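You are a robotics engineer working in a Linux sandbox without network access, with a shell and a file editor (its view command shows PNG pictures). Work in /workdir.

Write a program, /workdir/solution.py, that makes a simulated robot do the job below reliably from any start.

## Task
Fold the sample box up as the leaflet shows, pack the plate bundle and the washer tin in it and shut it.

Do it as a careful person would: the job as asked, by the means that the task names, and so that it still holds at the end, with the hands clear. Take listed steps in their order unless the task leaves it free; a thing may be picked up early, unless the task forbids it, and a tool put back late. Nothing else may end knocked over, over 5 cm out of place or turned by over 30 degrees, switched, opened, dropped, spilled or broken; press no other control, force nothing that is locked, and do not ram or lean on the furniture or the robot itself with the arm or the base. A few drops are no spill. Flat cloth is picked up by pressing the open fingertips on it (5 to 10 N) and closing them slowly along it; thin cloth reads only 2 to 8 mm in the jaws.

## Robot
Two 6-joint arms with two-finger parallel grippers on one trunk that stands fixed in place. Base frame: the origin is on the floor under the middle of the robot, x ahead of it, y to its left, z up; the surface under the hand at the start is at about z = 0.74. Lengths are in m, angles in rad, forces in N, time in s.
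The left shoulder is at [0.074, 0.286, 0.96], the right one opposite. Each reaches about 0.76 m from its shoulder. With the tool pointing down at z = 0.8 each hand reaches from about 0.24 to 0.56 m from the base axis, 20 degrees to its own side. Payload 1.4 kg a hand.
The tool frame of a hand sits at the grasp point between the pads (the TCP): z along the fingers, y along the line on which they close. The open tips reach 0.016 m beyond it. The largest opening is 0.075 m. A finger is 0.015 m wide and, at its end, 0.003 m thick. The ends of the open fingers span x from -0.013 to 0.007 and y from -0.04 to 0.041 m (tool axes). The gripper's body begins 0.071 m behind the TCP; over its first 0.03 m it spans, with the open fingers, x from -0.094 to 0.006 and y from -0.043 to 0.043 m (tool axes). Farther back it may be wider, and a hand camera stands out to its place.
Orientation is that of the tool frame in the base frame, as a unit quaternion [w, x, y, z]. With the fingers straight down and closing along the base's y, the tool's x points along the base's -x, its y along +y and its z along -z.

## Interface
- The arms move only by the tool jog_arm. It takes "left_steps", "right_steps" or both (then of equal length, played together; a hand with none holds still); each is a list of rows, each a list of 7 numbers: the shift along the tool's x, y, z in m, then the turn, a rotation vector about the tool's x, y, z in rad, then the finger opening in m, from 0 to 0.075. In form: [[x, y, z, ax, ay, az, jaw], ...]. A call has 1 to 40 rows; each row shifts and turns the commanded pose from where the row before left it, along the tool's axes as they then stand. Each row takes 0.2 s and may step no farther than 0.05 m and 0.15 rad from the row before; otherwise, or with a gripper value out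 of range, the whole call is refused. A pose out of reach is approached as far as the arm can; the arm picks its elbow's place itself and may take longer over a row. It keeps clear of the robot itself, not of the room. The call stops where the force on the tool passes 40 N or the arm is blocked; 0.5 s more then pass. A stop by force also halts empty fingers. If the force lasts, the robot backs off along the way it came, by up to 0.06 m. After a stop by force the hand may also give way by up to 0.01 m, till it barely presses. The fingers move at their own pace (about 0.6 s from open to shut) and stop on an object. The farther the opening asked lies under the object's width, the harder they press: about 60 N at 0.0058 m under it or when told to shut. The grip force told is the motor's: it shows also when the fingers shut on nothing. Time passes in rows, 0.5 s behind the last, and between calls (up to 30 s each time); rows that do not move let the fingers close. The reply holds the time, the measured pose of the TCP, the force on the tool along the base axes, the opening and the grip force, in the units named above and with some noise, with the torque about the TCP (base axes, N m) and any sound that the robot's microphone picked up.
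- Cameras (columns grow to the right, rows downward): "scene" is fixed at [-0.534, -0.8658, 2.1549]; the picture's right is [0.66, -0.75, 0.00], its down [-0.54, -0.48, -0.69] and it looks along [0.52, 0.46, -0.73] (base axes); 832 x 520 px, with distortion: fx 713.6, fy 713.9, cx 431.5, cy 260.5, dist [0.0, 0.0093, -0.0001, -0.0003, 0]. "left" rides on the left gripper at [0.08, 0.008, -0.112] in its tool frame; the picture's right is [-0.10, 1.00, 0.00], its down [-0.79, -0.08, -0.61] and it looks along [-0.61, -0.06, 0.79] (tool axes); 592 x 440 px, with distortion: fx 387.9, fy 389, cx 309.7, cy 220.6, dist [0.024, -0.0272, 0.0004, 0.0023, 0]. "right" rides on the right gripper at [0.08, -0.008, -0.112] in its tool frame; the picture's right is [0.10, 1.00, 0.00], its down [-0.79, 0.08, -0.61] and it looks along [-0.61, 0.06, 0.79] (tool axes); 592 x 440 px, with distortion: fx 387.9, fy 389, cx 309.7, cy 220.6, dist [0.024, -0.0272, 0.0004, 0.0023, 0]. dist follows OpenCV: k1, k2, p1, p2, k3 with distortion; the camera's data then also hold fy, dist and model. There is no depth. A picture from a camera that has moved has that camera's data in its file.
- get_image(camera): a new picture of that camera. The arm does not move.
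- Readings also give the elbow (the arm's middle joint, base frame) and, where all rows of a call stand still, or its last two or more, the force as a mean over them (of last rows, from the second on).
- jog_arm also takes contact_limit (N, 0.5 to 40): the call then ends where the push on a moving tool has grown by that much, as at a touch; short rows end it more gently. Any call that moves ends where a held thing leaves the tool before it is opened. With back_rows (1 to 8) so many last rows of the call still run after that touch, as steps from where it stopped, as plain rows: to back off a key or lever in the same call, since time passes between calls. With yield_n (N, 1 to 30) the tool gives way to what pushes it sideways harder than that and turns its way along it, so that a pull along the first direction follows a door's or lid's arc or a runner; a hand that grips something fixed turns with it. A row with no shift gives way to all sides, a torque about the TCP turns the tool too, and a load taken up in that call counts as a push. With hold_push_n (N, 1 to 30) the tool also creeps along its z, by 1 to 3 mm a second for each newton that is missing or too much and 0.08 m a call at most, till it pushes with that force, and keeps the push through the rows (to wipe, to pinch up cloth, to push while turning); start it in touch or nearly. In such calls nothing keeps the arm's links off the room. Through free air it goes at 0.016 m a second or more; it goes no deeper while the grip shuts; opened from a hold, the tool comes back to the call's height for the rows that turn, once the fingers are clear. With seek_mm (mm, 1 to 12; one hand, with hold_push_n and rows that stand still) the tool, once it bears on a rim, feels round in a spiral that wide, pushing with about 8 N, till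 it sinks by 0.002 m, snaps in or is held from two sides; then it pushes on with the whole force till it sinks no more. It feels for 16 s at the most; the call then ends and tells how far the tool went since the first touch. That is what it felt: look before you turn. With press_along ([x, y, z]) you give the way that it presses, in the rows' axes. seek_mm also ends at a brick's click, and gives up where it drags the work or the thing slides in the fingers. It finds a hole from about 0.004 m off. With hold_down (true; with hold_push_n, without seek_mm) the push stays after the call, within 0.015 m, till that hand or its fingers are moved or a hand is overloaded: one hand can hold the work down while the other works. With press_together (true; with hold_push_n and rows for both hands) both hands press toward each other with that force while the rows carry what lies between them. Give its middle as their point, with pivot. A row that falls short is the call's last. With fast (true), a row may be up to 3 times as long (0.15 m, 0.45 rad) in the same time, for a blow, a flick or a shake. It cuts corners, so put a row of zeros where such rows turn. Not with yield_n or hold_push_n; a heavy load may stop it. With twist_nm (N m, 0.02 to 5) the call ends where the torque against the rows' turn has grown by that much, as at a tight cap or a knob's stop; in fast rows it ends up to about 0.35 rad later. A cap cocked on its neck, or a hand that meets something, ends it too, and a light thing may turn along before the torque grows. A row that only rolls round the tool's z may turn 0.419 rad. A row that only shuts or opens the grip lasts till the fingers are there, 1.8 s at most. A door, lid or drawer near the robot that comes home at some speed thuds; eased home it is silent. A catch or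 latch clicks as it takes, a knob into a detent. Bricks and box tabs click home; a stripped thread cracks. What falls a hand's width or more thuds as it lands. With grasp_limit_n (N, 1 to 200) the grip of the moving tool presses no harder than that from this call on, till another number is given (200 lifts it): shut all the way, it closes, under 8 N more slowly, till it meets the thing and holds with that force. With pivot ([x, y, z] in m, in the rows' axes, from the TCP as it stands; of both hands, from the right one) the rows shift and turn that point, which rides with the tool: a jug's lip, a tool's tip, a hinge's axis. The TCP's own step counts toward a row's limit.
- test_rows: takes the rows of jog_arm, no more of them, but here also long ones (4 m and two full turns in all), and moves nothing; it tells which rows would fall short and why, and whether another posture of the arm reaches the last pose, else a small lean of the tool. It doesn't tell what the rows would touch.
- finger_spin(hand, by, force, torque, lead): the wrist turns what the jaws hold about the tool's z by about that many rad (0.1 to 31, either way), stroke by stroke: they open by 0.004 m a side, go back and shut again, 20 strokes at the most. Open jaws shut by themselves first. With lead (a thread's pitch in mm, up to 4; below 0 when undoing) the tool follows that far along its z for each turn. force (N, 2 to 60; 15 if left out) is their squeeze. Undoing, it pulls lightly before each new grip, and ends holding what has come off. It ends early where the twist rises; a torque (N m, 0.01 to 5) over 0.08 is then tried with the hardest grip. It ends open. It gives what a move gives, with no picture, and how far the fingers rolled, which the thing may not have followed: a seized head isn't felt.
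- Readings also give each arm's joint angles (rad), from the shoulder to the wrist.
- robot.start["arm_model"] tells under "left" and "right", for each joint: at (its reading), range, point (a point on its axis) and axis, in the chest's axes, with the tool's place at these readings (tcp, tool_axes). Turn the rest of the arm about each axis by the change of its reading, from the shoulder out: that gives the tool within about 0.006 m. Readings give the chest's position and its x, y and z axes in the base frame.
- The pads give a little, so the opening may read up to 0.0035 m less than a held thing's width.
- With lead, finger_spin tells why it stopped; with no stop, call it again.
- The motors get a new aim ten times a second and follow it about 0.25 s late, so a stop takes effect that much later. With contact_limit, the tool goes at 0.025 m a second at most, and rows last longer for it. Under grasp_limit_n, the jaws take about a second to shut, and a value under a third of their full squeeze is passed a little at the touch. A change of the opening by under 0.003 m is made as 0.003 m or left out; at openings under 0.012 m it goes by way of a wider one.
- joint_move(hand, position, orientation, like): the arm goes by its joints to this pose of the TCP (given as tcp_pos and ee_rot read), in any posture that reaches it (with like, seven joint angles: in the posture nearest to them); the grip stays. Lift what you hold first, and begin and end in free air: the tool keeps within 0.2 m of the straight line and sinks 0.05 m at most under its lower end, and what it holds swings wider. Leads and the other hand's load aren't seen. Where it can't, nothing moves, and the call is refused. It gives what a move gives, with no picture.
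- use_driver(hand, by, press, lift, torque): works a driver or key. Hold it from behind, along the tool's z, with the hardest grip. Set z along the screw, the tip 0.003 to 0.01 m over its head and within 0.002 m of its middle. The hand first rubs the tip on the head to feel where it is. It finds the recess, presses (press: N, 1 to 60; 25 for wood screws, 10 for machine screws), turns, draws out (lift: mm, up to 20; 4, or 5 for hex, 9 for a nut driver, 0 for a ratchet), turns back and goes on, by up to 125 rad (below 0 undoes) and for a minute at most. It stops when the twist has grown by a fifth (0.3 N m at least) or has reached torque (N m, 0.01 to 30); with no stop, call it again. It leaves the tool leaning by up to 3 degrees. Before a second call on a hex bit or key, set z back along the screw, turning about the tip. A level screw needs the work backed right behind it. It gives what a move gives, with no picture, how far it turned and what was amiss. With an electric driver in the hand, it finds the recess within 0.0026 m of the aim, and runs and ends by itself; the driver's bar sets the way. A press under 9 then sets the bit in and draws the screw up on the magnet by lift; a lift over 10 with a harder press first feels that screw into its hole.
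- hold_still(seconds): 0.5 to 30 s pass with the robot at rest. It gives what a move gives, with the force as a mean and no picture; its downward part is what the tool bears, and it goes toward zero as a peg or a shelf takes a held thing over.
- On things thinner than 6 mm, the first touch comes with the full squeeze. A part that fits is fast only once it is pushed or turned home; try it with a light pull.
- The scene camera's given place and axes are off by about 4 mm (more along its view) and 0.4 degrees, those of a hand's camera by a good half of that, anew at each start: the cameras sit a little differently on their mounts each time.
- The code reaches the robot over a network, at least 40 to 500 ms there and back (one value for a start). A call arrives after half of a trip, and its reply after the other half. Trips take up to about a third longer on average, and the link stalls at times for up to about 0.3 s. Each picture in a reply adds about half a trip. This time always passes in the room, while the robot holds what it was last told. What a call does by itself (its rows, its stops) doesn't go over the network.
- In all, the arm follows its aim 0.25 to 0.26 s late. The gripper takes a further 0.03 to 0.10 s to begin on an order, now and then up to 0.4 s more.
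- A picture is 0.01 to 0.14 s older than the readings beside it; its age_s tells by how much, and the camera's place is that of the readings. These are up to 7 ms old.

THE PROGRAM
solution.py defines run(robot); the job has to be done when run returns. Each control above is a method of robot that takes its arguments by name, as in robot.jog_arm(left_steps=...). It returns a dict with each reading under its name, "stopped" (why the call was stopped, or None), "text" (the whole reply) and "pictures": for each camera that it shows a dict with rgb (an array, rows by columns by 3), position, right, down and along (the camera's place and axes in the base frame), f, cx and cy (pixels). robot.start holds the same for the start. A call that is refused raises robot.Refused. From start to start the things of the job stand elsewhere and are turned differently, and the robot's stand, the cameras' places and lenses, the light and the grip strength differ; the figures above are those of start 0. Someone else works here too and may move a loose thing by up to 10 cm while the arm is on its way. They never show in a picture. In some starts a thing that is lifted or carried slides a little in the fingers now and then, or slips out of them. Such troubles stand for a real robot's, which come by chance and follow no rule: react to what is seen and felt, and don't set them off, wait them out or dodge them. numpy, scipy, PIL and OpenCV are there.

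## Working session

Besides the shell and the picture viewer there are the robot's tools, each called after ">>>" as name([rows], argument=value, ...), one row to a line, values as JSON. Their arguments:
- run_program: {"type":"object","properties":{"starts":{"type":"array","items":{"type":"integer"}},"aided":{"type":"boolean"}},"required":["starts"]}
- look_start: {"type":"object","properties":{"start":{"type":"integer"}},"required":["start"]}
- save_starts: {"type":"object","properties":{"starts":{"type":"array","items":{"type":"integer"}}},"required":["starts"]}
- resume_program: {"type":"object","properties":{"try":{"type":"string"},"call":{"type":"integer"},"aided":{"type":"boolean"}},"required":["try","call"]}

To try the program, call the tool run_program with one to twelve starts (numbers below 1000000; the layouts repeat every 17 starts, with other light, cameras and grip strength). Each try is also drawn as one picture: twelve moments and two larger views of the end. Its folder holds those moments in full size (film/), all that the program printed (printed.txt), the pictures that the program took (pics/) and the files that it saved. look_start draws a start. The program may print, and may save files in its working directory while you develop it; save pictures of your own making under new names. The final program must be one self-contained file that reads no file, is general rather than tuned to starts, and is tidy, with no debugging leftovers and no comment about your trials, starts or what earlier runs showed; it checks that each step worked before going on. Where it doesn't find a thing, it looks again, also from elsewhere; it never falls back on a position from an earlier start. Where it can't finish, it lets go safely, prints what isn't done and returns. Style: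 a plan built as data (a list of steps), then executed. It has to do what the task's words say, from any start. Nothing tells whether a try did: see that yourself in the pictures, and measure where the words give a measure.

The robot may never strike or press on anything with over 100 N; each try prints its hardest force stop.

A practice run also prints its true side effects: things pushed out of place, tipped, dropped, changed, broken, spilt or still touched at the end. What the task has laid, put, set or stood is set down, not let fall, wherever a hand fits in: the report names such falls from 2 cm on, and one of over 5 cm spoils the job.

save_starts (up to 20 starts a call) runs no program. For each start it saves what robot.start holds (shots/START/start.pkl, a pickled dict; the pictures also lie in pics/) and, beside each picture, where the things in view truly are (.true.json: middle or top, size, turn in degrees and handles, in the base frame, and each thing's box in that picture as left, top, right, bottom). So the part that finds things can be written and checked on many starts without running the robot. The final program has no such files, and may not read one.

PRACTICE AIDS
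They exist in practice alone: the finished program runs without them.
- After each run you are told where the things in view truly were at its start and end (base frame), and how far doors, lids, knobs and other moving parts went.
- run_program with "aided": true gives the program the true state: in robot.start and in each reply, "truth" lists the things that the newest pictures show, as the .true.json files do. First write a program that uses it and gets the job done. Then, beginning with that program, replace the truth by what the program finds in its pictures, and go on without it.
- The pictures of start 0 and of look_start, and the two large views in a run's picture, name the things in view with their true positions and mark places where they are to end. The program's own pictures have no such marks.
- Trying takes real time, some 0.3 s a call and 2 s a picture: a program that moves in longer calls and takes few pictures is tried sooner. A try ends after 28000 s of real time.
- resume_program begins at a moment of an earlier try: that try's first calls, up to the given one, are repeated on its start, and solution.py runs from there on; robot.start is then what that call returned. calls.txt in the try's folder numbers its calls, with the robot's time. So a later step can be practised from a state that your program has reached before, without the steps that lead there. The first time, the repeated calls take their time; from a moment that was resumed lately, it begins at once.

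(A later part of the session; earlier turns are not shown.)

```bash
cd /workdir; ls -la src dev | head -120; wc -l src/*.py
```

```text
dev:
total 216
drwxr-xr-x  3 agent agent  4096 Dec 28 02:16 .
drwxr-xr-x 10 agent agent  4096 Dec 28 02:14 ..
-rw-r--r--  1 agent agent  3380 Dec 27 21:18 base.py
-rw-r--r--  1 agent agent  4972 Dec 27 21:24 blank.py
-rw-r--r--  1 agent agent  2504 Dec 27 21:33 body.py
-rw-r--r--  1 agent agent  4497 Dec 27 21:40 calib.py
-rw-r--r--  1 agent agent   501 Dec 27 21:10 camlib.py
-rw-r--r--  1 agent agent  3026 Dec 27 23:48 card.py
-rw-r--r--  1 agent agent   770 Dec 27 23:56 e27.py
-rw-r--r--  1 agent agent  1319 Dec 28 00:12 e28.py
-rw-r--r--  1 agent agent  1153 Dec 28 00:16 e29.py
-rw-r--r--  1 agent agent   602 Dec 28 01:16 e30.py
-rw-r--r--  1 agent agent  1570 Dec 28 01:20 e31.py
-rw-r--r--  1 agent agent  3330 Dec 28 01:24 e32.py
-rw-r--r--  1 agent agent   798 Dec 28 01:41 e33.py
-rw-r--r--  1 agent agent  1094 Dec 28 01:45 e34.py
-rw-r--r--  1 agent agent  2632 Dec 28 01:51 e35.py
-rw-r--r--  1 agent agent  1021 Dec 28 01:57 e36.py
-rw-r--r--  1 agent agent  1146 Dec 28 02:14 fake.py
-rw-r--r--  1 agent agent   788 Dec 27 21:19 fitk.py
-rw-r--r--  1 agent agent  4337 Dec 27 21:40 flat.py
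-rw-r--r--  1 agent agent 13215 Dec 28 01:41 fold.py
-rw-r--r--  1 agent agent  4666 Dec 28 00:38 kin.py
-rwxr-xr-x  1 agent agent   121 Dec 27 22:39 last.sh
-rw-r--r--  1 agent agent   448 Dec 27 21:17 lg.py
-rwxr-xr-x  1 agent agent   117 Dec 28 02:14 mk.sh
-rw-r--r--  1 agent agent   597 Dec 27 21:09 mont.py
-rw-r--r--  1 agent agent   611 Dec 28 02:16 o1.py
-rw-r--r--  1 agent agent  1013 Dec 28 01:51 off.py
-rw-r--r--  1 agent agent  1715 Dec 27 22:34 off1.py
-rw-r--r--  1 agent agent   949 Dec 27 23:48 off2.py
drwxr-xr-x  2 agent agent  4096 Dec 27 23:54 old
-rw-r--r--  1 agent agent  6815 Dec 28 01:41 ops.py
-rw-r--r--  1 agent agent   876 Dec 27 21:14 ov.py
-rw-r--r--  1 agent agent  2042 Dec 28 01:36 pack.py
-rw-r--r--  1 agent agent  7528 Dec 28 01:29 plan.py
-rw-r--r--  1 agent agent  1950 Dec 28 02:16 rep.py
-rw-r--r--  1 agent agent  7784 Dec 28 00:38 rig.py
-rw-r--r--  1 agent agent   275 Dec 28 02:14 t1.py
-rw-r--r--  1 agent agent  1528 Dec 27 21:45 tips.py
-rw-r--r--  1 agent agent  4378 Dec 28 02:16 wrap.py
-rw-r--r--  1 agent agent  7865 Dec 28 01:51 xp.py

src:
total 108
drwxr-xr-x  2 agent agent  4096 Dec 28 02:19 .
drwxr-xr-x 10 agent agent  4096 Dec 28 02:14 ..
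-rw-r--r--  1 agent agent  5080 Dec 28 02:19 01_kin.py
-rw-r--r--  1 agent agent  2504 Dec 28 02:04 02_body.py
-rw-r--r--  1 agent agent  4897 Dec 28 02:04 03_card.py
-rw-r--r--  1 agent agent  4927 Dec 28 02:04 04_belief.py
-rw-r--r--  1 agent agent 15004 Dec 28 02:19 05_sight.py
-rw-r--r--  1 agent agent  7899 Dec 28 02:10 06_rig.py
-rw-r--r--  1 agent agent 12869 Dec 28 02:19 07_plan.py
-rw-r--r--  1 agent agent  8363 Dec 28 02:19 08_eyes.py
-rw-r--r--  1 agent agent 16819 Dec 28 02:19 09_strokes.py
  149 src/01_kin.py
   52 src/02_body.py
  107 src/03_card.py
  110 src/04_belief.py
  276 src/05_sight.py
  155 src/06_rig.py
  225 src/07_plan.py
  161 src/08_eyes.py
  302 src/09_strokes.py
 1537 total
```

```bash
cd /workdir; cat src/00*.py src/01_kin.py src/02_body.py src/03_card.py 2>/dev/null
```

```text
import re
from collections import namedtuple
from contextlib import suppress
from copy import deepcopy

import cv2
import numpy as np
from scipy.ndimage import distance_transform_edt, map_coordinates
from scipy.spatial.transform import Rotation

X, Y, Z = np.eye(3)
NONE = np.zeros(3)
TABLE = 0.74


class Failure(Exception):
    """A step did not work."""


# ---------------------------------------------------------------- poses

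def unit(v):
    v = np.asarray(v, float)
    return v / (np.linalg.norm(v, axis=-1, keepdims=True) + 1e-12)


def rot(v):
    """Rotation matrices of rotation vectors."""
    v = np.asarray(v, float)
    a = np.linalg.norm(v, axis=-1)[..., None, None] + 1e-12
    K = np.zeros(v.shape[:-1] + (3, 3))
    K[..., 2, 1], K[..., 0, 2], K[..., 1, 0] = v[..., 0], v[..., 1], v[..., 2]
    K = (K - np.swapaxes(K, -1, -2)) / a
    return np.eye(3) + np.sin(a) * K + (1 - np.cos(a)) * K @ K


def rotvec(R):
    return Rotation.from_matrix(R).as_rotvec()


def pose(R=np.eye(3), p=np.zeros(3)):
    R, p = np.asarray(R, float), np.asarray(p, float)
    T = np.zeros(np.broadcast_shapes(R.shape[:-2], p.shape[:-1]) + (4, 4))
    T[..., :3, :3], T[..., :3, 3], T[..., 3, 3] = R, p, 1
    return T


def inv(T):
    R = np.swapaxes(T[..., :3, :3], -1, -2)
    return pose(R, -(R @ T[..., :3, 3:])[..., 0])


def apply(T, P):
    """Points P (n x 3, or one) carried by the pose or poses T."""
    P = np.asarray(P, float)
    out = np.atleast_2d(P) @ np.swapaxes(T[..., :3, :3], -1, -2) + T[..., None, :3, 3]
    return out[..., 0, :] if P.ndim == 1 else out


def twist(v, centre):
    """A shift v[:3] with a turn v[3:] about a centre."""
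    R = rot(v[..., 3:])
    return pose(R, centre - R @ centre + v[..., :3])


def small(v):
    return pose(rot(v[..., 3:]), v[..., :3])


def as_vector(T):
    return np.concatenate([T[..., :3, 3], rotvec(T[..., :3, :3])], -1)


def on_table(place):
    """The poses of things that lie at (x, y, yaw)."""
    place = np.asarray(place, float)
    return pose(rot(place[..., 2:3] * Z), place[..., :1] * X + place[..., 1:2] * Y + TABLE * Z)


def grid(*axes):
    return np.stack(np.meshgrid(*axes, indexing='ij'), -1).reshape(-1, len(axes))


def frame(z, x_hint):
    z = unit(z)
    x = unit(x_hint - z * (x_hint * z).sum(-1, keepdims=True))
    return np.stack([x, np.cross(z, x), z], -1)


# ---------------------------------------------------------------- the arms' kinematics

SIDE = {'left': 1.0, 'right': -1.0}
OTHER = {'left': 'right', 'right': 'left'}
LIMITS = np.array([[-2.58, 2.58], [-1.536, 2.059], [0.035, 3.054], [-1.536, 1.536], [-1.536, 1.536], [-2.059, 2.059]])
STIFFNESS = np.array([80., 80., 80., 10., 10., 10.])
FLEX = np.array([0.0008, 0.0008, 0.0008, 0.011, 0.011, 0.011])
DEAD_BAND = np.array([0.002, 0.007, 0.005, 0.005, 0.004, 0.003])
AXES = np.array([Z, Y, Y, Y, Z, X])
LINKS = np.array([[0.02, 0, 0], [0, 0, 0.264], [0.245, 0, 0.06], [0.074, 0, 0], [0, 0, 0]])
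FLANGE = pose([[0, 0, 1], [0, 1, 0], [-1, 0, 0]], [0.1663, 0, -0.044])
TIP = 0.016
END = np.array([0.0025, 0, TIP])


def shoulder(hand):
    return np.array([0.06, 0.3 * SIDE[hand], 0.96])


def chain(hand, q):
    """The frames of the six joints and of the tool."""
    q = np.asarray(q) - [0, 0, np.pi / 2, 0, 0, 0]
    frames = [pose(rot(q[..., :1] * Z), shoulder(hand))]
    for j in range(1, 6):
        frames.append(frames[-1] @ pose(rot(q[..., j:j + 1] * AXES[j]), LINKS[j - 1]))
    return frames + [frames[-1] @ FLANGE]


def fk(hand, q):
    return chain(hand, q)[-1]


def ik(hand, T):
    """Joint angles for tool poses, and the margin to the nearest limit (below 0: out of reach)."""
    F = T @ inv(FLANGE)
    W = F[..., :3, 3] - shoulder(hand)
    yaw = np.arctan2(W[..., 1], W[..., 0])
    M = rot(-yaw[..., None] * Z) @ F[..., :3, :3]
    pitch = (np.arctan2(-M[..., 2, 0], M[..., 0, 0]) + 1) % (2 * np.pi) - 1
    r = np.hypot(W[..., 0], W[..., 1]) - 0.02 - 0.074 * np.cos(pitch)
    h = W[..., 2] + 0.074 * np.sin(pitch)
    a, b, d = 0.264, np.hypot(0.245, 0.06), np.hypot(r, h)
    bend = np.arccos(np.clip((d * d - a * a - b * b) / (2 * a * b), -1, 1))
    lift = np.arctan2(r, h) - np.arctan2(b * np.sin(bend), a + b * np.cos(bend))
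    elbow = bend + np.arctan2(0.06, 0.245)
    q = np.stack([yaw, lift, elbow, pitch - lift - elbow + np.pi / 2, np.arcsin(np.clip(M[..., 1, 0], -1, 1)),
                  np.arctan2(-M[..., 1, 2], M[..., 1, 1])], -1)
    return q, np.minimum(np.minimum(q - LIMITS[:, 0], LIMITS[:, 1] - q).min(-1), (a + b - d) * 10)


def torques(frames, point, force):
    """The joint torques with which a point of the hand exerts a force."""
    return np.stack([(np.cross(F[..., :3, :3] @ a, point - F[..., :3, 3]) * force).sum(-1) for F, a in zip(frames, AXES)], -1)


def weight_torques(frames):
    total = 0
    for link, mass, centre in ((1, 1.5, [0, 0, 0.13]), (2, 1.0, [0.12, 0, 0.055]), (3, 0.5, [0.06, 0, 0.05]), (6, 1.0, [-0.04, 0, -0.12])):
        total = total + torques(frames, apply(frames[link], centre), 9.81 * mass * Z) * (np.arange(6) <= link)
    return total


# ---------------------------------------------------------------- the robot's shape, as balls (x, y, z, radius)

def row_of_balls(a, b, r0, r1, n):
    return np.linspace(np.r_[a, r0], np.r_[b, r1], n)


UPPER_ARM = row_of_balls([0, 0, 0.09], [0, 0, 0.264], 0.042, 0.042, 5)
FOREARM = np.vstack([row_of_balls([0, 0, 0.01], [0.05, 0, 0.06], 0.045, 0.04, 3),
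                     row_of_balls([0.09, 0, 0.06], [0.245, 0, 0.06], 0.033, 0.038, 6)])
WRIST = np.array([[0.025, 0, 0.04, 0.035], [0.074, 0, 0.055, 0.036], [0.074, 0, 0.075, 0.036]])
PALM = np.vstack([row_of_balls([-0.044, 0, -0.185], [-0.044, 0, -0.115], 0.034, 0.034, 4),
                  row_of_balls([0.005, 0, -0.124], [0.065, 0, -0.122], 0.009, 0.009, 5), [[0.088, 0, -0.122, 0.018]]]
                 + [row_of_balls([-0.082, y, -0.085], [-0.006, y, -0.085], 0.016, 0.016, 4) for y in (-0.03, 0, 0.03)])
FINGER = np.vstack([row_of_balls([0.003, 0.002, 0.013], [0.0, 0.008, -0.064], 0.003, 0.009, 9),
                    row_of_balls([-0.004, 0.002, 0.013], [-0.036, 0.005, -0.032], 0.003, 0.006, 7),
                    row_of_balls([-0.048, 0.007, -0.046], [-0.086, 0.008, -0.062], 0.007, 0.009, 4), [[-0.025, 0.007, -0.055, 0.01]]])


def placed(T, balls):
    P = apply(T, balls[:, :3])
    return np.concatenate([P, np.broadcast_to(balls[:, 3:], P.shape[:-1] + (1,))], -1)


def hand_balls(jaw):
    finger = FINGER + [0, jaw / 2, 0, 0]
    return np.vstack([finger, finger * [1, -1, 1, 1], PALM])


def arm_balls(hand, q, jaw):
    F = chain(hand, q)
    return np.concatenate([placed(F[6], hand_balls(jaw)), placed(F[3], WRIST), placed(F[2], FOREARM), placed(F[1], UPPER_ARM)], -2)


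def ball_gap(A, B):
    """The least distance between two sets of balls."""
    a, b = A[..., :3], B[..., :3]
    d = (a * a).sum(-1)[..., None] + (b * b).sum(-1)[..., None, :] - 2 * a @ np.swapaxes(b, -1, -2)
    return (np.sqrt(np.maximum(d, 0)) - A[..., 3:] - B[..., None, :, 3]).min((-1, -2))


def block_gaps(balls, T, half):
    """The distance of each ball from a block with this pose and these half sizes."""
    d = np.abs((balls[..., :3] - T[:3, 3]) @ T[:3, :3]) - half
    return np.linalg.norm(np.maximum(d, 0), axis=-1) + np.minimum(d.max(-1), 0) - balls[..., 3]


def trunk_gap(balls):
    shelf = block_gaps(balls, pose(p=[0, 0, 0.865]), [0.16, 0.45, 0.028]).min(-1)
    mast = (np.hypot(balls[..., 0] + 0.02, balls[..., 1]) - np.where(balls[..., 2] < 0.86, 0.13, 0.06) - balls[..., 3]).min(-1)
    return np.minimum(shelf, mast)


# ---------------------------------------------------------------- the box
# Its frame has the origin in the middle of the base, y toward the lid and x toward the robot.

CARD = 0.003
Panel = namedtuple('Panel', 'parent hinge out outline')


def flat_blank():
    """Each panel with a point of its crease, the way from there to its far edge, and its outline (drawn in mm)."""
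    def both(half):
        return half + [(-x, y) for x, y in half[::-1]]

    drawn = {'base': (None, (0, 0), (0, 1), both([(86.5, -81.6), (86.5, 81.6)])),
             'front wall': ('base', (0, -81.6), (0, -1), both([(87.5, -81.6), (87.5, -136.7)])),
             'wall top': ('front wall', (0, -136.7), (0, -1), both([(86, -136.7), (84.6, -143.3)])),
             'inner wall': ('wall top', (0, -143.3), (0, -1), both([(84.6, -143.3), (81.3, -198.2), (65, -198.2),
                                                                    (62.5, -201.5), (33.5, -201.5), (31, -198.2)])),
             'back wall': ('base', (0, 81.6), (0, 1), both([(83.3, 81.6), (83.3, 136.6)])),
             'lid': ('back wall', (0, 136.6), (0, 1), both([(83.3, 136.6), (83.3, 289.6)])),
             'flap': ('lid', (0, 289.6), (0, 1), both([(77.5, 289.6), (66, 336)]))}
    side = [(86.5, -78.2), (141.8, -78.2), (141.8, 78.2), (86.5, 78.2)]
    wing = [(82.2, 143.5), (90, 145), (98, 150.5), (108, 159), (116, 170), (129.5, 194), (129.5, 265), (82.2, 282.5)]
    ear = [(89.5, 78.2), (89.5, 138.3), (131, 138.3), (140.3, 119.5), (140.3, 78.2)]
    for s, which in ((1, 'near'), (-1, 'far')):
        drawn[which + ' side'] = 'base', (86.5 * s, 0), (s, 0), np.multiply(side, (s, 1))
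        drawn[which + ' wing'] = 'lid', (82.2 * s, 213), (s, 0), np.multiply(wing, (s, 1))
        for e, end in ((-1, 'front'), (1, 'back')):
            drawn['%s %s ear' % (which, end)] = which + ' side', (114.9 * s, 78.2 * e), (0, e), np.multiply(ear, (s, e))
    return {name: Panel(parent, np.r_[np.array(hinge) / 1000, CARD / 2], np.r_[out, 0.0], np.array(outline) / 1000)
            for name, (parent, hinge, out, outline) in drawn.items()}


PANELS = flat_blank()
CREASES = list(PANELS)[1:]
FRONT = ('front wall', 'wall top', 'inner wall')


def crease_axis(name):
    return np.cross(PANELS[name].out, Z)


def width(name):
    panel = PANELS[name]
    return 0.057 if name == 'inner wall' else ((panel.outline - panel.hinge[:2]) @ panel.out[:2]).max()


def panel_poses(shape):
    """For each panel, what carries its points from the flat blank to the box folded by {crease: degrees};
    the panel named under 'held' stays on the table."""
    poses = {'base': np.eye(4)}
    for name in CREASES:
        R = rot(np.radians(shape.get(name, 0.0))[..., None] * crease_axis(name))
        poses[name] = poses[PANELS[name].parent] @ pose(R, PANELS[name].hinge - R @ PANELS[name].hinge)
    back = inv(poses[shape.get('held', 'base')])
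    return {name: back @ T for name, T in poses.items()}


def stacked_poses(shape):
    return np.stack(np.broadcast_arrays(*panel_poses(shape).values()), -3)


def panel_blocks(box, shape):
    blocks = []
    for name, T in panel_poses(shape).items():
        low, high = PANELS[name].outline.min(0), PANELS[name].outline.max(0)
        blocks.append((box @ T @ pose(p=np.r_[(low + high) / 2, CARD / 2]), np.r_[(high - low) / 2, CARD / 2]))
    return blocks


def blank_drawing():
    """The flat blank at 0.5 mm a cell, each panel filled with its number."""
    drawing = np.full((1400, 1400), -1, np.int32)
    for number, panel in enumerate(PANELS.values()):
        cv2.fillPoly(drawing, [np.round(panel.outline * 2000 + 700).astype(np.int32)], number)
    return drawing


DRAWING = blank_drawing()


def panel_at(points):
    cells = np.clip(points[..., :2] * 2000 + 700.5, 0, 1399).astype(int)
    return DRAWING[cells[..., 1], cells[..., 0]]


def outline_points(step):
    """Points along all panels' outlines: where, which way is out, whose they are, and whether the edge is a cut one."""
    found = []
    for number, panel in enumerate(PANELS.values()):
        corners, following = panel.outline, np.roll(panel.outline, -1, 0)
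        sense = np.sign((corners[:, 0] * following[:, 1] - corners[:, 1] * following[:, 0]).sum())
        for a, b in zip(corners, following):
            count = int(np.linalg.norm(b - a) / step)
            out = sense * np.cross(np.r_[unit(b - a), 0], Z)
            found += [(np.r_[a + (b - a) * (i + 0.5) / count, CARD / 2], out, number) for i in range(count)]
    points, outs, owners = (np.array(column) for column in zip(*found))
    return points, outs, owners, panel_at(points + 0.001 * outs) < 0


EDGE, EDGE_OUT, EDGE_OWNER, EDGE_CUT = outline_points(0.007)


def box_outline(shape):
    """The outline points of the folded box, in its frame."""
    return (stacked_poses(shape)[EDGE_OWNER] @ np.c_[EDGE, np.ones(len(EDGE))][..., None])[:, :3, 0]
```

```bash
cd /workdir; cat src/04_belief.py src/05_sight.py src/06_rig.py
```

```text
# ---------------------------------------------------------------- what is known about the arms, the cameras and the box

def read_pose(reading, hand):
    w, x, y, z = reading[hand + '_ee_rot']
    return pose(Rotation.from_quat([x, y, z, w]).as_matrix(), reading[hand + '_tcp_pos'])


def camera_pose(picture):
    return pose(frame(picture['along'], np.asarray(picture['right'])), picture['position'])


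def slope(function, x):
    values = function(np.vstack([x, x + 1e-6 * np.eye(len(x))]))
    return values[0], (values[1:] - values[0]).T / 1e-6


class Belief:
    """A Kalman filter over the box's place, each arm's errors (stand, joint zeros, flex under load, camera mount, and
    a rest that holds only near the last look) and the box's creases."""

    ARM = np.r_[[0.002] * 3, [0.005] * 3, [0.035] * 6, FLEX * [0, 1, 1, 0.4, 0.4, 0], [0.002] * 3, [0.004] * 3,
                [0.0011] * 3, [0.0035] * 3]
    AT = {'left': 3, 'right': 33, 'creases': 63}

    def __init__(self, start):
        self.x = np.zeros(63 + len(CREASES))
        self.P = np.diag(np.r_[0.1, 0.1, 0.3, self.ARM, self.ARM, [0.005] * len(CREASES)] ** 2)
        self.looked = {h: ik(h, read_pose(start, h))[0] for h in SIDE}
        self.mount = {h: inv(read_pose(start, h)) @ camera_pose(start['pictures'][h]) for h in SIDE}
        self.sense = 1.0

    @property
    def shape(self):
        return dict(zip(CREASES, np.degrees(self.x[self.AT['creases']:])))

    def box(self, x=None):
        """The box's pose; with the lid to the robot's left, its frame is a mirrored one."""
        return on_table((self.x if x is None else x)[..., :3]) * [self.sense, 1, 1, 1]

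    def nearness(self, hand, q):
        return np.exp(-np.linalg.norm((q - self.looked[hand]) * [1, 1, 1, 0.7, 0.7, 0.3], axis=-1) / 0.8)

    def tool(self, hand, q, x=None):
        """Where the tool truly is when the joints read q."""
        p = (self.x if x is None else x)[..., self.AT[hand]:]
        T = fk(hand, q + p[..., 6:12] - (FLEX + p[..., 12:18]) * weight_torques(chain(hand, q)))
        return twist(p[..., :6], shoulder(hand)) @ T @ small(p[..., 24:30] * self.nearness(hand, q)[..., None])

    def joints(self, hand, T):
        """The readings at which the tool truly has the pose T, and their margin to the limits."""
        aim = T
        for _ in range(3):
            q = ik(hand, aim)[0]
            aim = aim @ inv(self.tool(hand, q)) @ T
        return ik(hand, aim)

    def lens(self, hand, x=None):
        """A hand's camera in its tool's frame."""
        return self.mount[hand] @ small((self.x if x is None else x)[..., self.AT[hand] + 18:self.AT[hand] + 24])

    def camera(self, hand, q, x=None):
        return self.tool(hand, q, x) @ self.lens(hand, x)

    def view(self, hand, q, x=None):
        """The box's pose in a camera's frame."""
        return inv(self.camera(hand, q, x)) @ self.box(x)

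    def move_on(self, hand, q):
        """Lets the local rest fade for a look from a new posture."""
        k, near = slice(self.AT[hand] + 24, self.AT[hand] + 30), min(self.nearness(hand, q), 0.97)
        self.x[k] *= near
        self.P[k] *= near
        self.P[:, k] *= near
        self.P[k, k] += np.diag((1 - near ** 2) * self.ARM[24:] ** 2)
        self.looked[hand] = q

    def loosen(self, shift, turn, bend=0.0):
        """The box may have moved and its creases may have given."""
        self.P += np.diag(np.r_[shift, shift, turn, np.zeros(60), [bend] * len(CREASES)] ** 2)

    def reset(self, indices, values, spread):
        self.x[indices], self.P[indices], self.P[:, indices] = values, 0, 0
        self.P[indices, indices] = np.square(spread)

    def place(self, place, shift=0.015, turn=0.05):
        self.reset([0, 1, 2], place, [shift, shift, turn])

    def assume(self, shape, spread=0.07):
        self.reset([self.AT['creases'] + CREASES.index(name) for name in shape], np.radians(list(shape.values())), spread)

    def difference(self, hand, q, view, creases):
        """The function of the state that tells how far a camera's view and the creases are from these."""
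        return lambda x: np.concatenate([as_vector(inv(view) @ self.view(hand, q, x)), x[..., self.AT['creases']:] - creases], -1)

    def spread(self, hand, q):
        """The covariance of a camera's view of the box and of the creases."""
        J = slope(self.difference(hand, q, self.view(hand, q), 0.0), self.x)[1]
        return J @ self.P @ J.T

    def learn(self, function, information):
        """Takes in that function(state) is zero, with this inverse covariance."""
        x = self.x
        for _ in range(3):
            miss, J = slope(function, x)
            gain = self.P @ J.T @ information @ np.linalg.inv(np.eye(len(miss)) + J @ self.P @ J.T @ information)
            x = self.x - gain @ (miss + J @ (self.x - x))
        self.x, P = x, self.P - gain @ J @ self.P
        self.P = (P + P.T) / 2


# ---------------------------------------------------------------- pictures

def project(picture, P):
    """The pixels of points given in the camera's frame."""
    z = np.maximum(P[..., 2], 1e-3)
    x, y = np.clip(P[..., 0] / z, -1.3, 1.3), np.clip(P[..., 1] / z, -1.3, 1.3)
    k1, k2, p1, p2, k3 = picture.get('dist', np.zeros(5))
    r = x * x + y * y
    g = 1 + r * (k1 + r * (k2 + r * k3))
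    return np.stack([picture['f'] * (x * g + 2 * p1 * x * y + p2 * (r + 2 * x * x)) + picture['cx'],
                     picture.get('fy', picture['f']) * (y * g + p1 * (r + 2 * y * y) + 2 * p2 * x * y) + picture['cy']], -1)


def pick(image, pixels):
    """An image's values at the nearest pixels."""
    cells = (pixels + 0.5).astype(int)
    return image[np.clip(cells[..., 1], 0, image.shape[0] - 1), np.clip(cells[..., 0], 0, image.shape[1] - 1)]


def ramp(value, low, high):
    return np.clip((value - low) / (high - low), 0, 1)


def unhidden(picture, balls, lens, jaw):
    """The pixels that neither these balls (in the camera's frame) hide nor the gripper that carries the camera."""
    free = np.ones(picture['rgb'].shape[:2], np.uint8)
    balls = balls[np.abs(balls[:, :2]).max(1) < 1.3 * balls[:, 2] - 0.03]
    for ball, pixel in zip(balls, project(picture, balls[:, :3])):
        radius = picture['f'] * (ball[3] + 0.004) * np.linalg.norm(ball[:3]) / ball[2] ** 2
        cv2.circle(free, (int(pixel[0]), int(pixel[1])), int(radius), 0, -1)
    finger = np.vstack([grid([0.008, -0.01], [-0.001, 0.004], [0.017]), grid([0.008], [-0.001, 0.019], [-0.071]),
                        grid([-0.09], [-0.001, 0.017], [-0.062]), [0.008, 0.016, -0.045]]) + Y * jaw / 2
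    for part in (finger, finger * [1, -1, 1], grid([0.008, -0.09], [-0.056, 0.056], [-0.069, -0.09])):
        cv2.fillConvexPoly(free, cv2.convexHull(project(picture, apply(inv(lens), part)).astype(np.int32)), 0)
    free = cv2.erode(free, np.ones((13, 13), np.uint8))
    free[:3] = free[-3:] = free[:, :3] = free[:, -3:] = 0
    return free > 0


def white_of(picture):
    """The colour of the card, as that of a picture's bluest bright pixels."""
    rgb = cv2.blur(picture['rgb'], (5, 5)).reshape(-1, 3)
    return np.median(rgb[rgb.min(1) >= np.percentile(rgb.min(1), 97)], 0)


class Sight:
    """A hand's picture, with what its colours say: card (+1) or wood (-1), blue, red, and how card-like each pixel is."""

    def __init__(self, belief, hand, picture, white, jaw, other_arm):
        self.belief, self.hand, self.picture = belief, hand, picture
        self.q = ik(hand, camera_pose(picture) @ inv(belief.mount[hand]))[0]
        arms = np.vstack([other_arm, arm_balls(hand, self.q, jaw)[-len(FOREARM) - len(UPPER_ARM):]])
        self.free = unhidden(picture, placed(inv(self.camera()), arms), belief.lens(hand), jaw)
        rgb = cv2.GaussianBlur(picture['rgb'].astype(np.float32), (0, 0), 0.9)
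        r, g, b = np.moveaxis(np.log((rgb + 10) / (white + 10)).astype(np.float32), -1, 0)
        red, blue = ramp(r - g, 0.45, 0.7), ramp(b - r, 0.25, 0.5)
        wood = ramp(r - b, 0.3, 0.45) * (1 - red) * ramp(r, -1.2, -1.0)
        card = ramp(np.abs(r - b), 0.35, 0.2) * ramp(g, -1.15, -0.95)
        self.layers = {'plain': (card - wood) * self.free, 'red': red * self.free, 'blue': blue * self.free}
        self.likeness = 0.5 * g - np.abs(r - b)

    def camera(self):
        return self.belief.camera(self.hand, self.q)

    def view(self):
        return self.belief.view(self.hand, self.q)

    def pixels(self, points):
        return project(self.picture, apply(inv(self.camera()), points))

    def match(self, pattern, places):
        """How well a pattern [(layer, points, weight)] is seen at each of these places (x, y, yaw)."""
        views, scores = (inv(self.camera()) @ on_table(places)).astype(np.float32), np.zeros(len(places))
        for first in range(0, len(places), 2000):
            part = slice(first, first + 2000)
            for layer, points, weight in pattern:
                scores[part] += weight * pick(self.layers[layer], project(self.picture, apply(views[part], points))).sum(1)
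        return scores


def best_place(sight, pattern, places):
    scores = sight.match(pattern, places)
    return scores.max(), places[scores.argmax()]


def around(place, reach, step, turn, turn_step):
    shifts = np.arange(-reach, reach + step / 2, step)
    return place + grid(shifts, shifts, np.arange(-turn, turn + turn_step / 2, turn_step))


# ---------------------------------------------------------------- seeing the fingers

FINGER_END = np.array([0.0057, 0.0021, TIP])


def finger_end(picture, near):
    """The pixel at which a finger ends, close to this one; None against a dark or broken background."""
    u, v = np.round(near).astype(int) - [20, 22]
    patch = cv2.resize(picture['rgb'][v:v + 44, u:u + 40, 0].astype(np.float32), None, fx=4, fy=4, interpolation=cv2.INTER_CUBIC)
    dark, light = np.percentile(patch[-24:], 10), np.percentile(patch[:120], 35)
    count, labels, stats, _ = cv2.connectedComponentsWithStats((patch < (dark + light) / 2).astype(np.uint8))
    if light < dark + 45 or count < 2:
        return None
    blob = 1 + stats[1:, cv2.CC_STAT_AREA].argmax()
    top = stats[blob, cv2.CC_STAT_TOP]
    columns = np.nonzero(labels[top:top + 10] == blob)[1]
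    if not 8 < top < 150 or not 12 < np.ptp(columns) < 48:
        return None
    return (np.array([columns.mean(), top]) - 1.5) / 4 + [u, v]


def learn_finger_ends(belief, hand, picture, jaw):
    """Fixes the camera's mount by where it sees the open fingers."""
    for side in (1, -1):
        def predicted(x):
            return project(picture, apply(inv(belief.lens(hand, x)), (FINGER_END + Y * jaw / 2) * [1, side, 1]))
        near, J = slope(predicted, belief.x)
        found = finger_end(picture, near)
        if found is not None and (found - near) @ np.linalg.solve(J @ belief.P @ J.T + np.eye(2), found - near) < 20:
            belief.learn(lambda x: predicted(x) - found, np.eye(2))


# ---------------------------------------------------------------- seeing the box

Edges = namedtuple('Edges', 'pixels normals shown lone')
Fit = namedtuple('Fit', 'view creases information found shown')


def edge_points(view, shape):
    """The outline points on the faces that a camera sees, and the ways out and along there, in its frame."""
    poses = view[..., None, :, :] @ stacked_poses(shape)
    R, p = poses[..., :3, :3][..., EDGE_OWNER, :, :], poses[..., :3, 3][..., EDGE_OWNER, :]
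    points, out, along = ((R @ v[..., None])[..., 0] for v in (EDGE, EDGE_OUT, np.cross(EDGE_OUT, Z)))
    points, normal = points + p, R[..., 2]
    return points - CARD / 2 * normal * np.sign((normal * points).sum(-1, keepdims=True)), out, along, poses


def first_hits(poses, rays, skipped):
    """How deep each ray first meets a panel other than the one with its number in skipped."""
    depth = np.full(rays.shape[:-1], np.inf)
    for number in range(len(PANELS)):
        T = inv(poses[..., number, :, :])
        ways, eye = rays @ np.swapaxes(T[..., :3, :3], -1, -2), T[..., None, :3, 3]
        t = (CARD / 2 - eye[..., 2]) / np.where(np.abs(ways[..., 2]) < 1e-9, 1e-9, ways[..., 2])
        hit = (panel_at(eye + t[..., None] * ways) == number) & (t > 0) & (skipped != number)
        depth = np.where(hit, np.minimum(depth, t), depth)
    return depth


def box_edges(sight, view, shape):
    """Where the outline points should show as a step from card to something else: to the brown cut face or,
    if lone, to what lies behind the box."""
    points, out, along, poses = edge_points(view, shape)
    pixels, f, depth = project(sight.picture, points), sight.picture['f'], np.maximum(points[..., 2], 1e-3)
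    tangent = project(sight.picture, points + 0.001 * along) - pixels
    normals = unit(np.stack([tangent[..., 1], -tangent[..., 0]], -1))
    opening = ((project(sight.picture, points + 0.001 * out) - pixels) * normals).sum(-1)
    normals *= np.sign(opening)[..., None]
    rays, aside = points / depth[..., None], np.concatenate([normals, 0 * depth[..., None]], -1) / f
    inner, outer = (first_hits(poses, rays + k * aside, EDGE_OWNER) for k in (-2, 3))
    brown = EDGE_CUT & (-(out * unit(points)).sum(-1) * CARD * f / depth > 1.5)
    clear = (depth > 0.04) & (np.abs(opening) > 0.25) & (np.minimum(inner, outer) > depth - 0.002)
    return Edges(pixels, normals, clear & (brown | np.isinf(outer)) & pick(sight.free, pixels), clear & np.isinf(outer))


def steps_along(sight, edges, used, reach):
    """For the used edge points: how far out the strongest step away from card lies, and how strong it is."""
    s = np.arange(-reach - 1.5, reach + 1.51, 0.5)
    pixels = edges.pixels[used, None] + edges.normals[used, None] * s[:, None]
    profile, free = map_coordinates(sight.likeness, [pixels[..., 1], pixels[..., 0]], order=1, mode='nearest'), pick(sight.free, pixels)
    step, s = (profile[:, :-6] - profile[:, 6:]) * (free[:, :-6] & free[:, 6:]), s[3:-3]
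    i, k = np.arange(len(step)), (step * (1 - 0.5 * np.abs(s) / reach)).argmax(1)
    k = np.clip(k, 1, len(s) - 2)
    a, b, c = step[i, k - 1], step[i, k], step[i, k + 1]
    return s[k] + 0.25 * np.clip((a - c) / np.minimum(a - 2 * b + c, -1e-6), -4, 4), b


def sure_edges(unsure):
    return ~np.isin(EDGE_OWNER, [number for number, name in enumerate(PANELS) if name in unsure])


def box_pattern(sight, view, apart, unsure=()):
    """Points just inside and just outside the box's outline as a camera sees it, for Sight.match."""
    shape = sight.belief.shape
    lone = np.flatnonzero(box_edges(sight, view, shape).lone & sure_edges(unsure))[::3]
    points, out = (v[lone] for v in edge_points(view, shape)[:2])
    return [('plain', apply(inv(view), points + k * apart * out) * [sight.belief.sense, 1, 1], -k / max(len(lone), 1) / 2) for k in (-1, 1)]


def fit_box(sight, unsure=()):
    """Fits the camera's view of the box and the creases to the edges in a picture, leaving out the unsure panels."""
    belief = sight.belief
    view, creases, spread = sight.view(), np.radians(list(belief.shape.values())), belief.spread(sight.hand, sight.q)
    prior, change = np.linalg.inv(2 * spread), np.zeros(len(spread))
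    doubt = np.sqrt(spread[0, 0] + spread[1, 1] + 0.04 * spread[5, 5])

    def state(d):
        return view @ small(d[..., :6]), dict(zip(CREASES, np.degrees(creases + d[..., 6:]).T))

    if doubt > 0.008:
        places = around(belief.x[:3], min(2.5 * doubt, 0.06), 0.005, min(2.5 * np.sqrt(spread[5, 5]), 0.2), 0.025)
        change[:6] = as_vector(inv(belief.box()) @ belief.box(best_place(sight, box_pattern(sight, view, 0.008, unsure), places)[1]))
    first = np.clip(2 * doubt * sight.picture['f'] / np.linalg.norm(view[:3, 3]), 8, 16)
    for reach in (first, first, 6, 5, 3, 3):
        edges = box_edges(sight, *state(change))
        shown = edges.shown & sure_edges(unsure)
        misses, strength = steps_along(sight, edges, shown, reach)
        used, misses = np.flatnonzero(shown)[strength > 0.12], misses[strength > 0.12]
        if len(used) < 12:
            return None
        J = slope(lambda d: (project(sight.picture, edge_points(*state(d))[0][:, used]) * edges.normals[used]).sum(-1), change)[1]
        d = np.zeros(len(change))
        for scale in (reach, reach / 2, reach / 3, max(reach / 5, 1.0)):
            weights = np.where(EDGE_CUT[used], 1, 0.3) / (1 + ((misses - J @ d) / scale) ** 2) ** 2 / max(1, reach / 4) ** 2 / 2
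            information = J.T @ (weights[:, None] * J)
            d = np.linalg.solve(information + prior, J.T @ (weights * misses) - prior @ change)
        change += d
    found = np.zeros(len(EDGE), bool)
    found[used] = np.abs(misses - J @ d) < 2
    return Fit(state(change)[0], creases + change[6:], information, found, shown)


def shape_scores(sight, view, shapes):
    """How well the edges of each of many shapes {crease: array} are seen."""
    edges = box_edges(sight, view, shapes)
    profile = np.stack([pick(sight.likeness, edges.pixels + s * edges.normals) for s in np.arange(-4.5, 4.6, 1.5)])
    return ((ramp((profile[:-2] - profile[2:]).max(0), 0.08, 0.25) - 0.55) * edges.shown).sum(-1)


def likeliest_shape(views, choices):
    """Of the choices {crease: array} for some creases, the one that the pictures {sight: view} bear out best."""
    shape, count = next(iter(views)).belief.shape, len(next(iter(choices.values())))
    scores = np.concatenate([sum(shape_scores(sight, view, {**shape, **{name: a[first:first + 40] for name, a in choices.items()}})
                                 for sight, view in views.items()) for first in range(0, count, 40)])
    scores -= sum(np.minimum(np.abs(a - shape[name]) / 30, 1) for name, a in choices.items())
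    return {name: a[scores.argmax()] for name, a in choices.items()}


# ---------------------------------------------------------------- seeing the things to pack

Item = namedtuple('Item', 'across length weight turns pattern berth')


def ring(radius, z):
    turns = np.linspace(0, 2 * np.pi, 20, endpoint=False)
    return np.c_[radius * np.cos(turns), radius * np.sin(turns), np.full(20, z)]


def plate_pattern():
    band, body = grid([-0.003, 0.003], np.linspace(-0.021, 0.021, 5), [0.014]), grid([-0.037, -0.011, 0.011, 0.037], [-0.021, 0, 0.021], [0.012])
    beside = np.vstack([grid([-0.033, -0.015, 0.015, 0.033], [-0.029, 0.029], [0.009]), grid([-0.046, 0.046], [-0.016, 0.016], [0.009])])
    return [('blue', band, 0.6 / len(band)), ('plain', body, 0.25 / len(body)), ('blue', body, -0.6 / len(body)), ('plain', beside, -0.15 / len(beside))]


ITEMS = {'plate bundle': Item(0.047, 0.08, 3.8, np.arange(0, np.pi, 0.26), plate_pattern(), (0.031, 0.005, np.pi / 2)),
         'washer tin': Item(0.054, 0.054, 1.0, [0.0], [('red', ring(0.024, 0.014), 0.05), ('red', ring(0.032, 0.014), -0.05)], (-0.034, 0.005, 0))}


def spot_item(name, sights, near=None):
    """Where one of these pictures shows an item, anywhere or near a place; None if none does."""
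    item, best = ITEMS[name], (0.55, None)
    xs, ys = (np.arange(0.12, 0.8, 0.006), np.arange(-0.65, 0.65, 0.006)) if near is None else near[:2, None] + np.arange(-0.13, 0.13, 0.004)
    for sight in sights:
        layer, middles = item.pattern[0][0], grid(xs, ys)
        seeds = cv2.dilate(sight.layers[layer], np.ones((5, 5)))
        points = np.c_[middles, np.full(len(middles), TABLE + 0.014)] + item.pattern[0][1][2] * [1, 1, 0]
        middles = middles[pick(seeds, sight.pixels(points)) > 0.5]
        if len(middles):
            places = np.vstack([np.c_[middles, np.full(len(middles), turn)] for turn in item.turns])
            places = around(best_place(sight, item.pattern, places)[1], 0.008, 0.001, 0.2 * (len(item.turns) > 1), 0.025)
            scores = sight.match(item.pattern, places)
            if scores.max() > best[0]:
                best = scores.max(), places[scores > scores.max() - 0.02].mean(0)
    return best[1]


# ---------------------------------------------------------------- moving the arms

MOST_LEAD = 0.1, 0.29
Aim = namedtuple('Aim', 'pose jaw force at step', defaults=(NONE, END, 0.02))


def tips_at(R, point, across=0.0):
    """The tool pose that puts the finger ends (or the point that far across them) there."""
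    return pose(R, point - R @ END - R[..., 1] * np.asarray(across)[..., None])


def shifted(aim, shift):
    return aim._replace(pose=pose(p=shift) @ aim.pose)


def blend(A, B, share):
    """Poses between A and B; the finger ends go straight."""
    R = A[:3, :3] @ rot(share[:, None] * rotvec(A[:3, :3].T @ B[:3, :3]))
    a, b = apply(A, END), apply(B, END)
    return tips_at(R, a + share[:, None] * (b - a))


def lead(hand, q, force, at):
    """How far the joints must be asked beyond their places for a point of the tool to exert a force, and what share
    of the force they can be asked for."""
    frames = chain(hand, q)
    point = frames[6][..., :3, 3] + (frames[6][..., :3, :3] @ at[..., None])[..., 0]
    extra = torques(frames, point, force) * (1 / STIFFNESS + FLEX)
    change = fk(hand, q + extra) - frames[6]
    far, turned = np.linalg.norm(change[..., :3, 3], axis=-1), np.linalg.norm(change[..., :3, :3], axis=(-1, -2)) / np.sqrt(2)
    share = 1 / np.maximum(1, np.maximum(far / MOST_LEAD[0], turned / MOST_LEAD[1]))
    return extra * share[..., None], share


def joint_paths(ways):
    """Postures, a row apart, that lead each hand of {hand: [postures]} through its own, all ending together."""
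    marks = {h: np.r_[0, np.cumsum(np.abs(np.diff(qs, axis=0) * [1.4, 1.4, 1.4, 1, 1, 1]).max(1) + 1e-6)] for h, qs in ways.items()}
    share = np.linspace(0, 1, 2 + int(max(m[-1] for m in marks.values()) / 0.12))
    return {h: np.stack([np.interp(share * marks[h][-1], marks[h], q) for q in np.transpose(qs)], 1) for h, qs in ways.items()}


class Rig:
    """Moves the soft arms to true poses: it asks for as much more as friction and the wanted force take up."""

    def __init__(self, robot, belief):
        self.robot, self.belief, self.reading, self.carrying = robot, belief, robot.start, None
        self.jaw = {h: min(0.075, self.opening(h)) for h in SIDE}
        self.sent, self.q, self.lag, self.aim = {}, {}, {}, {}
        self.settle()

    def opening(self, hand):
        return self.reading[hand + '_grip_width']

    def joints(self, hand):
        return ik(hand, read_pose(self.reading, hand))[0]

    def tool(self, hand):
        load = STIFFNESS * (ik(hand, self.sent[hand])[0] - self.joints(hand))
        return self.belief.tool(hand, self.joints(hand) - FLEX * load)

    def miss(self, hand):
        """How far the working finger's end is from where it is meant to be."""
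        aim = self.aim[hand]
        return apply(self.tool(hand), aim.at) - apply(aim.pose, aim.at)

    def anchor(self, hand):
        """Makes the commanded pose that of the readings."""
        T = self.sent[hand] = read_pose(self.reading, hand)
        x, y, z, w = Rotation.from_matrix(T[:3, :3]).as_quat()
        with suppress(self.robot.Refused):
            self.reading = self.robot.joint_move(hand=hand, position=T[:3, 3].tolist(), orientation=[w, x, y, z])

    def settle(self):
        """Takes the arms as they stand."""
        for h in SIDE:
            self.anchor(h)
            self.q[h], self.lag[h] = ik(h, self.sent[h])[0], np.zeros(6)
            self.aim[h] = Aim(self.belief.tool(h, self.q[h]), self.jaw[h])

    def commands(self, hand, qs, loads):
        out = []
        for q, extra in zip(qs, lead(hand, qs, loads[:, :3], loads[:, 3:])[0]):
            self.lag[hand] = np.clip(self.lag[hand] + 4 * (q - self.q[hand]), -DEAD_BAND, DEAD_BAND)
            self.q[hand] = q
            out.append(np.clip(q + extra + self.lag[hand], LIMITS[:, 0] + 0.01, LIMITS[:, 1] - 0.01))
        return fk(hand, np.array(out))

    def rows(self, goals):
        """Splits {hand: [(pose, opening)]} into rows: the goal's number, {hand: row} and {hand: pose after it}."""
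        at = {h: self.sent[h] for h in goals}
        for number, goal in enumerate(zip(*goals.values())):
            steps = [as_vector(inv(at[h]) @ T) for h, (T, _) in zip(goals, goal)]
            count = 1 + int(max(max(np.linalg.norm(s[:3]) / 0.045, np.linalg.norm(s[3:]) / 0.14) for s in steps))
            for poses in zip(*(blend(at[h], T, np.arange(1, count + 1) / count) for h, (T, _) in zip(goals, goal))):
                row = {h: as_vector(inv(at[h]) @ T).tolist() + [float(jaw)] for h, T, (_, jaw) in zip(goals, poses, goal)}
                at = dict(zip(goals, poses))
                yield number, row, at

    def send(self, goals, **options):
        """Commands {hand: [(pose, opening)]}. A stop because card left a grip drops the push of both hands;
        that is taken up again."""
        rows = list(self.rows(goals))
        for first in range(0, len(rows), 40):
            part = rows[first:first + 40]
            self.reading = self.robot.jog_arm(**{h + '_steps': [row[h] for _, row, _ in part] for h in goals}, **options)
            why = self.reading['stopped'] or ('out of reach' if 'out of reach' in self.reading['text'] else None)
            stop_row = re.search(r'in row (\d+)', why or '')
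            number, row, at = part[min(int(stop_row.group(1)), len(part)) - 1 if stop_row else -1]
            for h in goals:
                self.sent[h], self.jaw[h] = at[h], row[h][6]
            if why and 'left the tool' in why and not self.carrying:
                pushes = {h: [(self.sent[h], self.jaw[h])] * 2 for h in SIDE}
                for h in SIDE:
                    self.anchor(h)
                self.send(pushes)
                return self.send({h: goal[number:] for h, goal in goals.items()}, **options)
            if why:
                self.settle()
                raise Failure('an arm was stopped: ' + why)

    def move(self, ways, **options):
        """Leads the hands through {hand: [aims]} in straight lines, in step with each other."""
        poses, jaws, loads = ({h: [] for h in ways} for _ in range(3))
        at = dict(self.aim)
        for aims in zip(*ways.values()):
            count = np.ceil(max(max(np.linalg.norm(apply(aim.pose, END) - apply(at[h].pose, END)) / aim.step,
                                    np.linalg.norm(as_vector(inv(at[h].pose) @ aim.pose)[3:]) / 0.12,
                                    np.linalg.norm(aim.force - at[h].force) / 3, 1) for h, aim in zip(ways, aims)))
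            share = np.arange(1, count + 1) / count
            for h, aim in zip(ways, aims):
                now, at[h] = at[h], aim
                poses[h] += list(blend(now.pose, aim.pose, share))
                jaws[h] += list(now.jaw + share * (aim.jaw - now.jaw))
                loads[h] += list(np.linspace(np.r_[now.force, now.at], np.r_[aim.force, aim.at], len(share) + 1)[1:])
        postures = {h: self.belief.joints(h, np.array(poses[h])) for h in ways}
        if min(margin.min() for _, margin in postures.values()) < 0:
            raise Failure('a hand cannot reach')
        self.aim = at
        self.send({h: list(zip(self.commands(h, postures[h][0], np.array(loads[h])), jaws[h])) for h in ways}, **options)

    def swing(self, paths, aims):
        """Leads the hands by their joints along {hand: postures} to {hand: aim}."""
        self.aim = {**self.aim, **aims}
        self.send({h: [(T, aims[h].jaw) for T in self.commands(h, qs[1:], np.zeros((len(qs) - 1, 6)))] for h, qs in paths.items()})

    def grip(self, hand, jaw, rows=4, **options):
        """Opens or shuts the fingers where they stand."""
        self.aim[hand] = self.aim[hand]._replace(jaw=jaw)
        self.send({hand: [(self.sent[hand], jaw)] * rows}, **options)
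        return self.opening(hand)

    def wait(self, seconds):
        self.reading = self.robot.hold_still(seconds=seconds)
```

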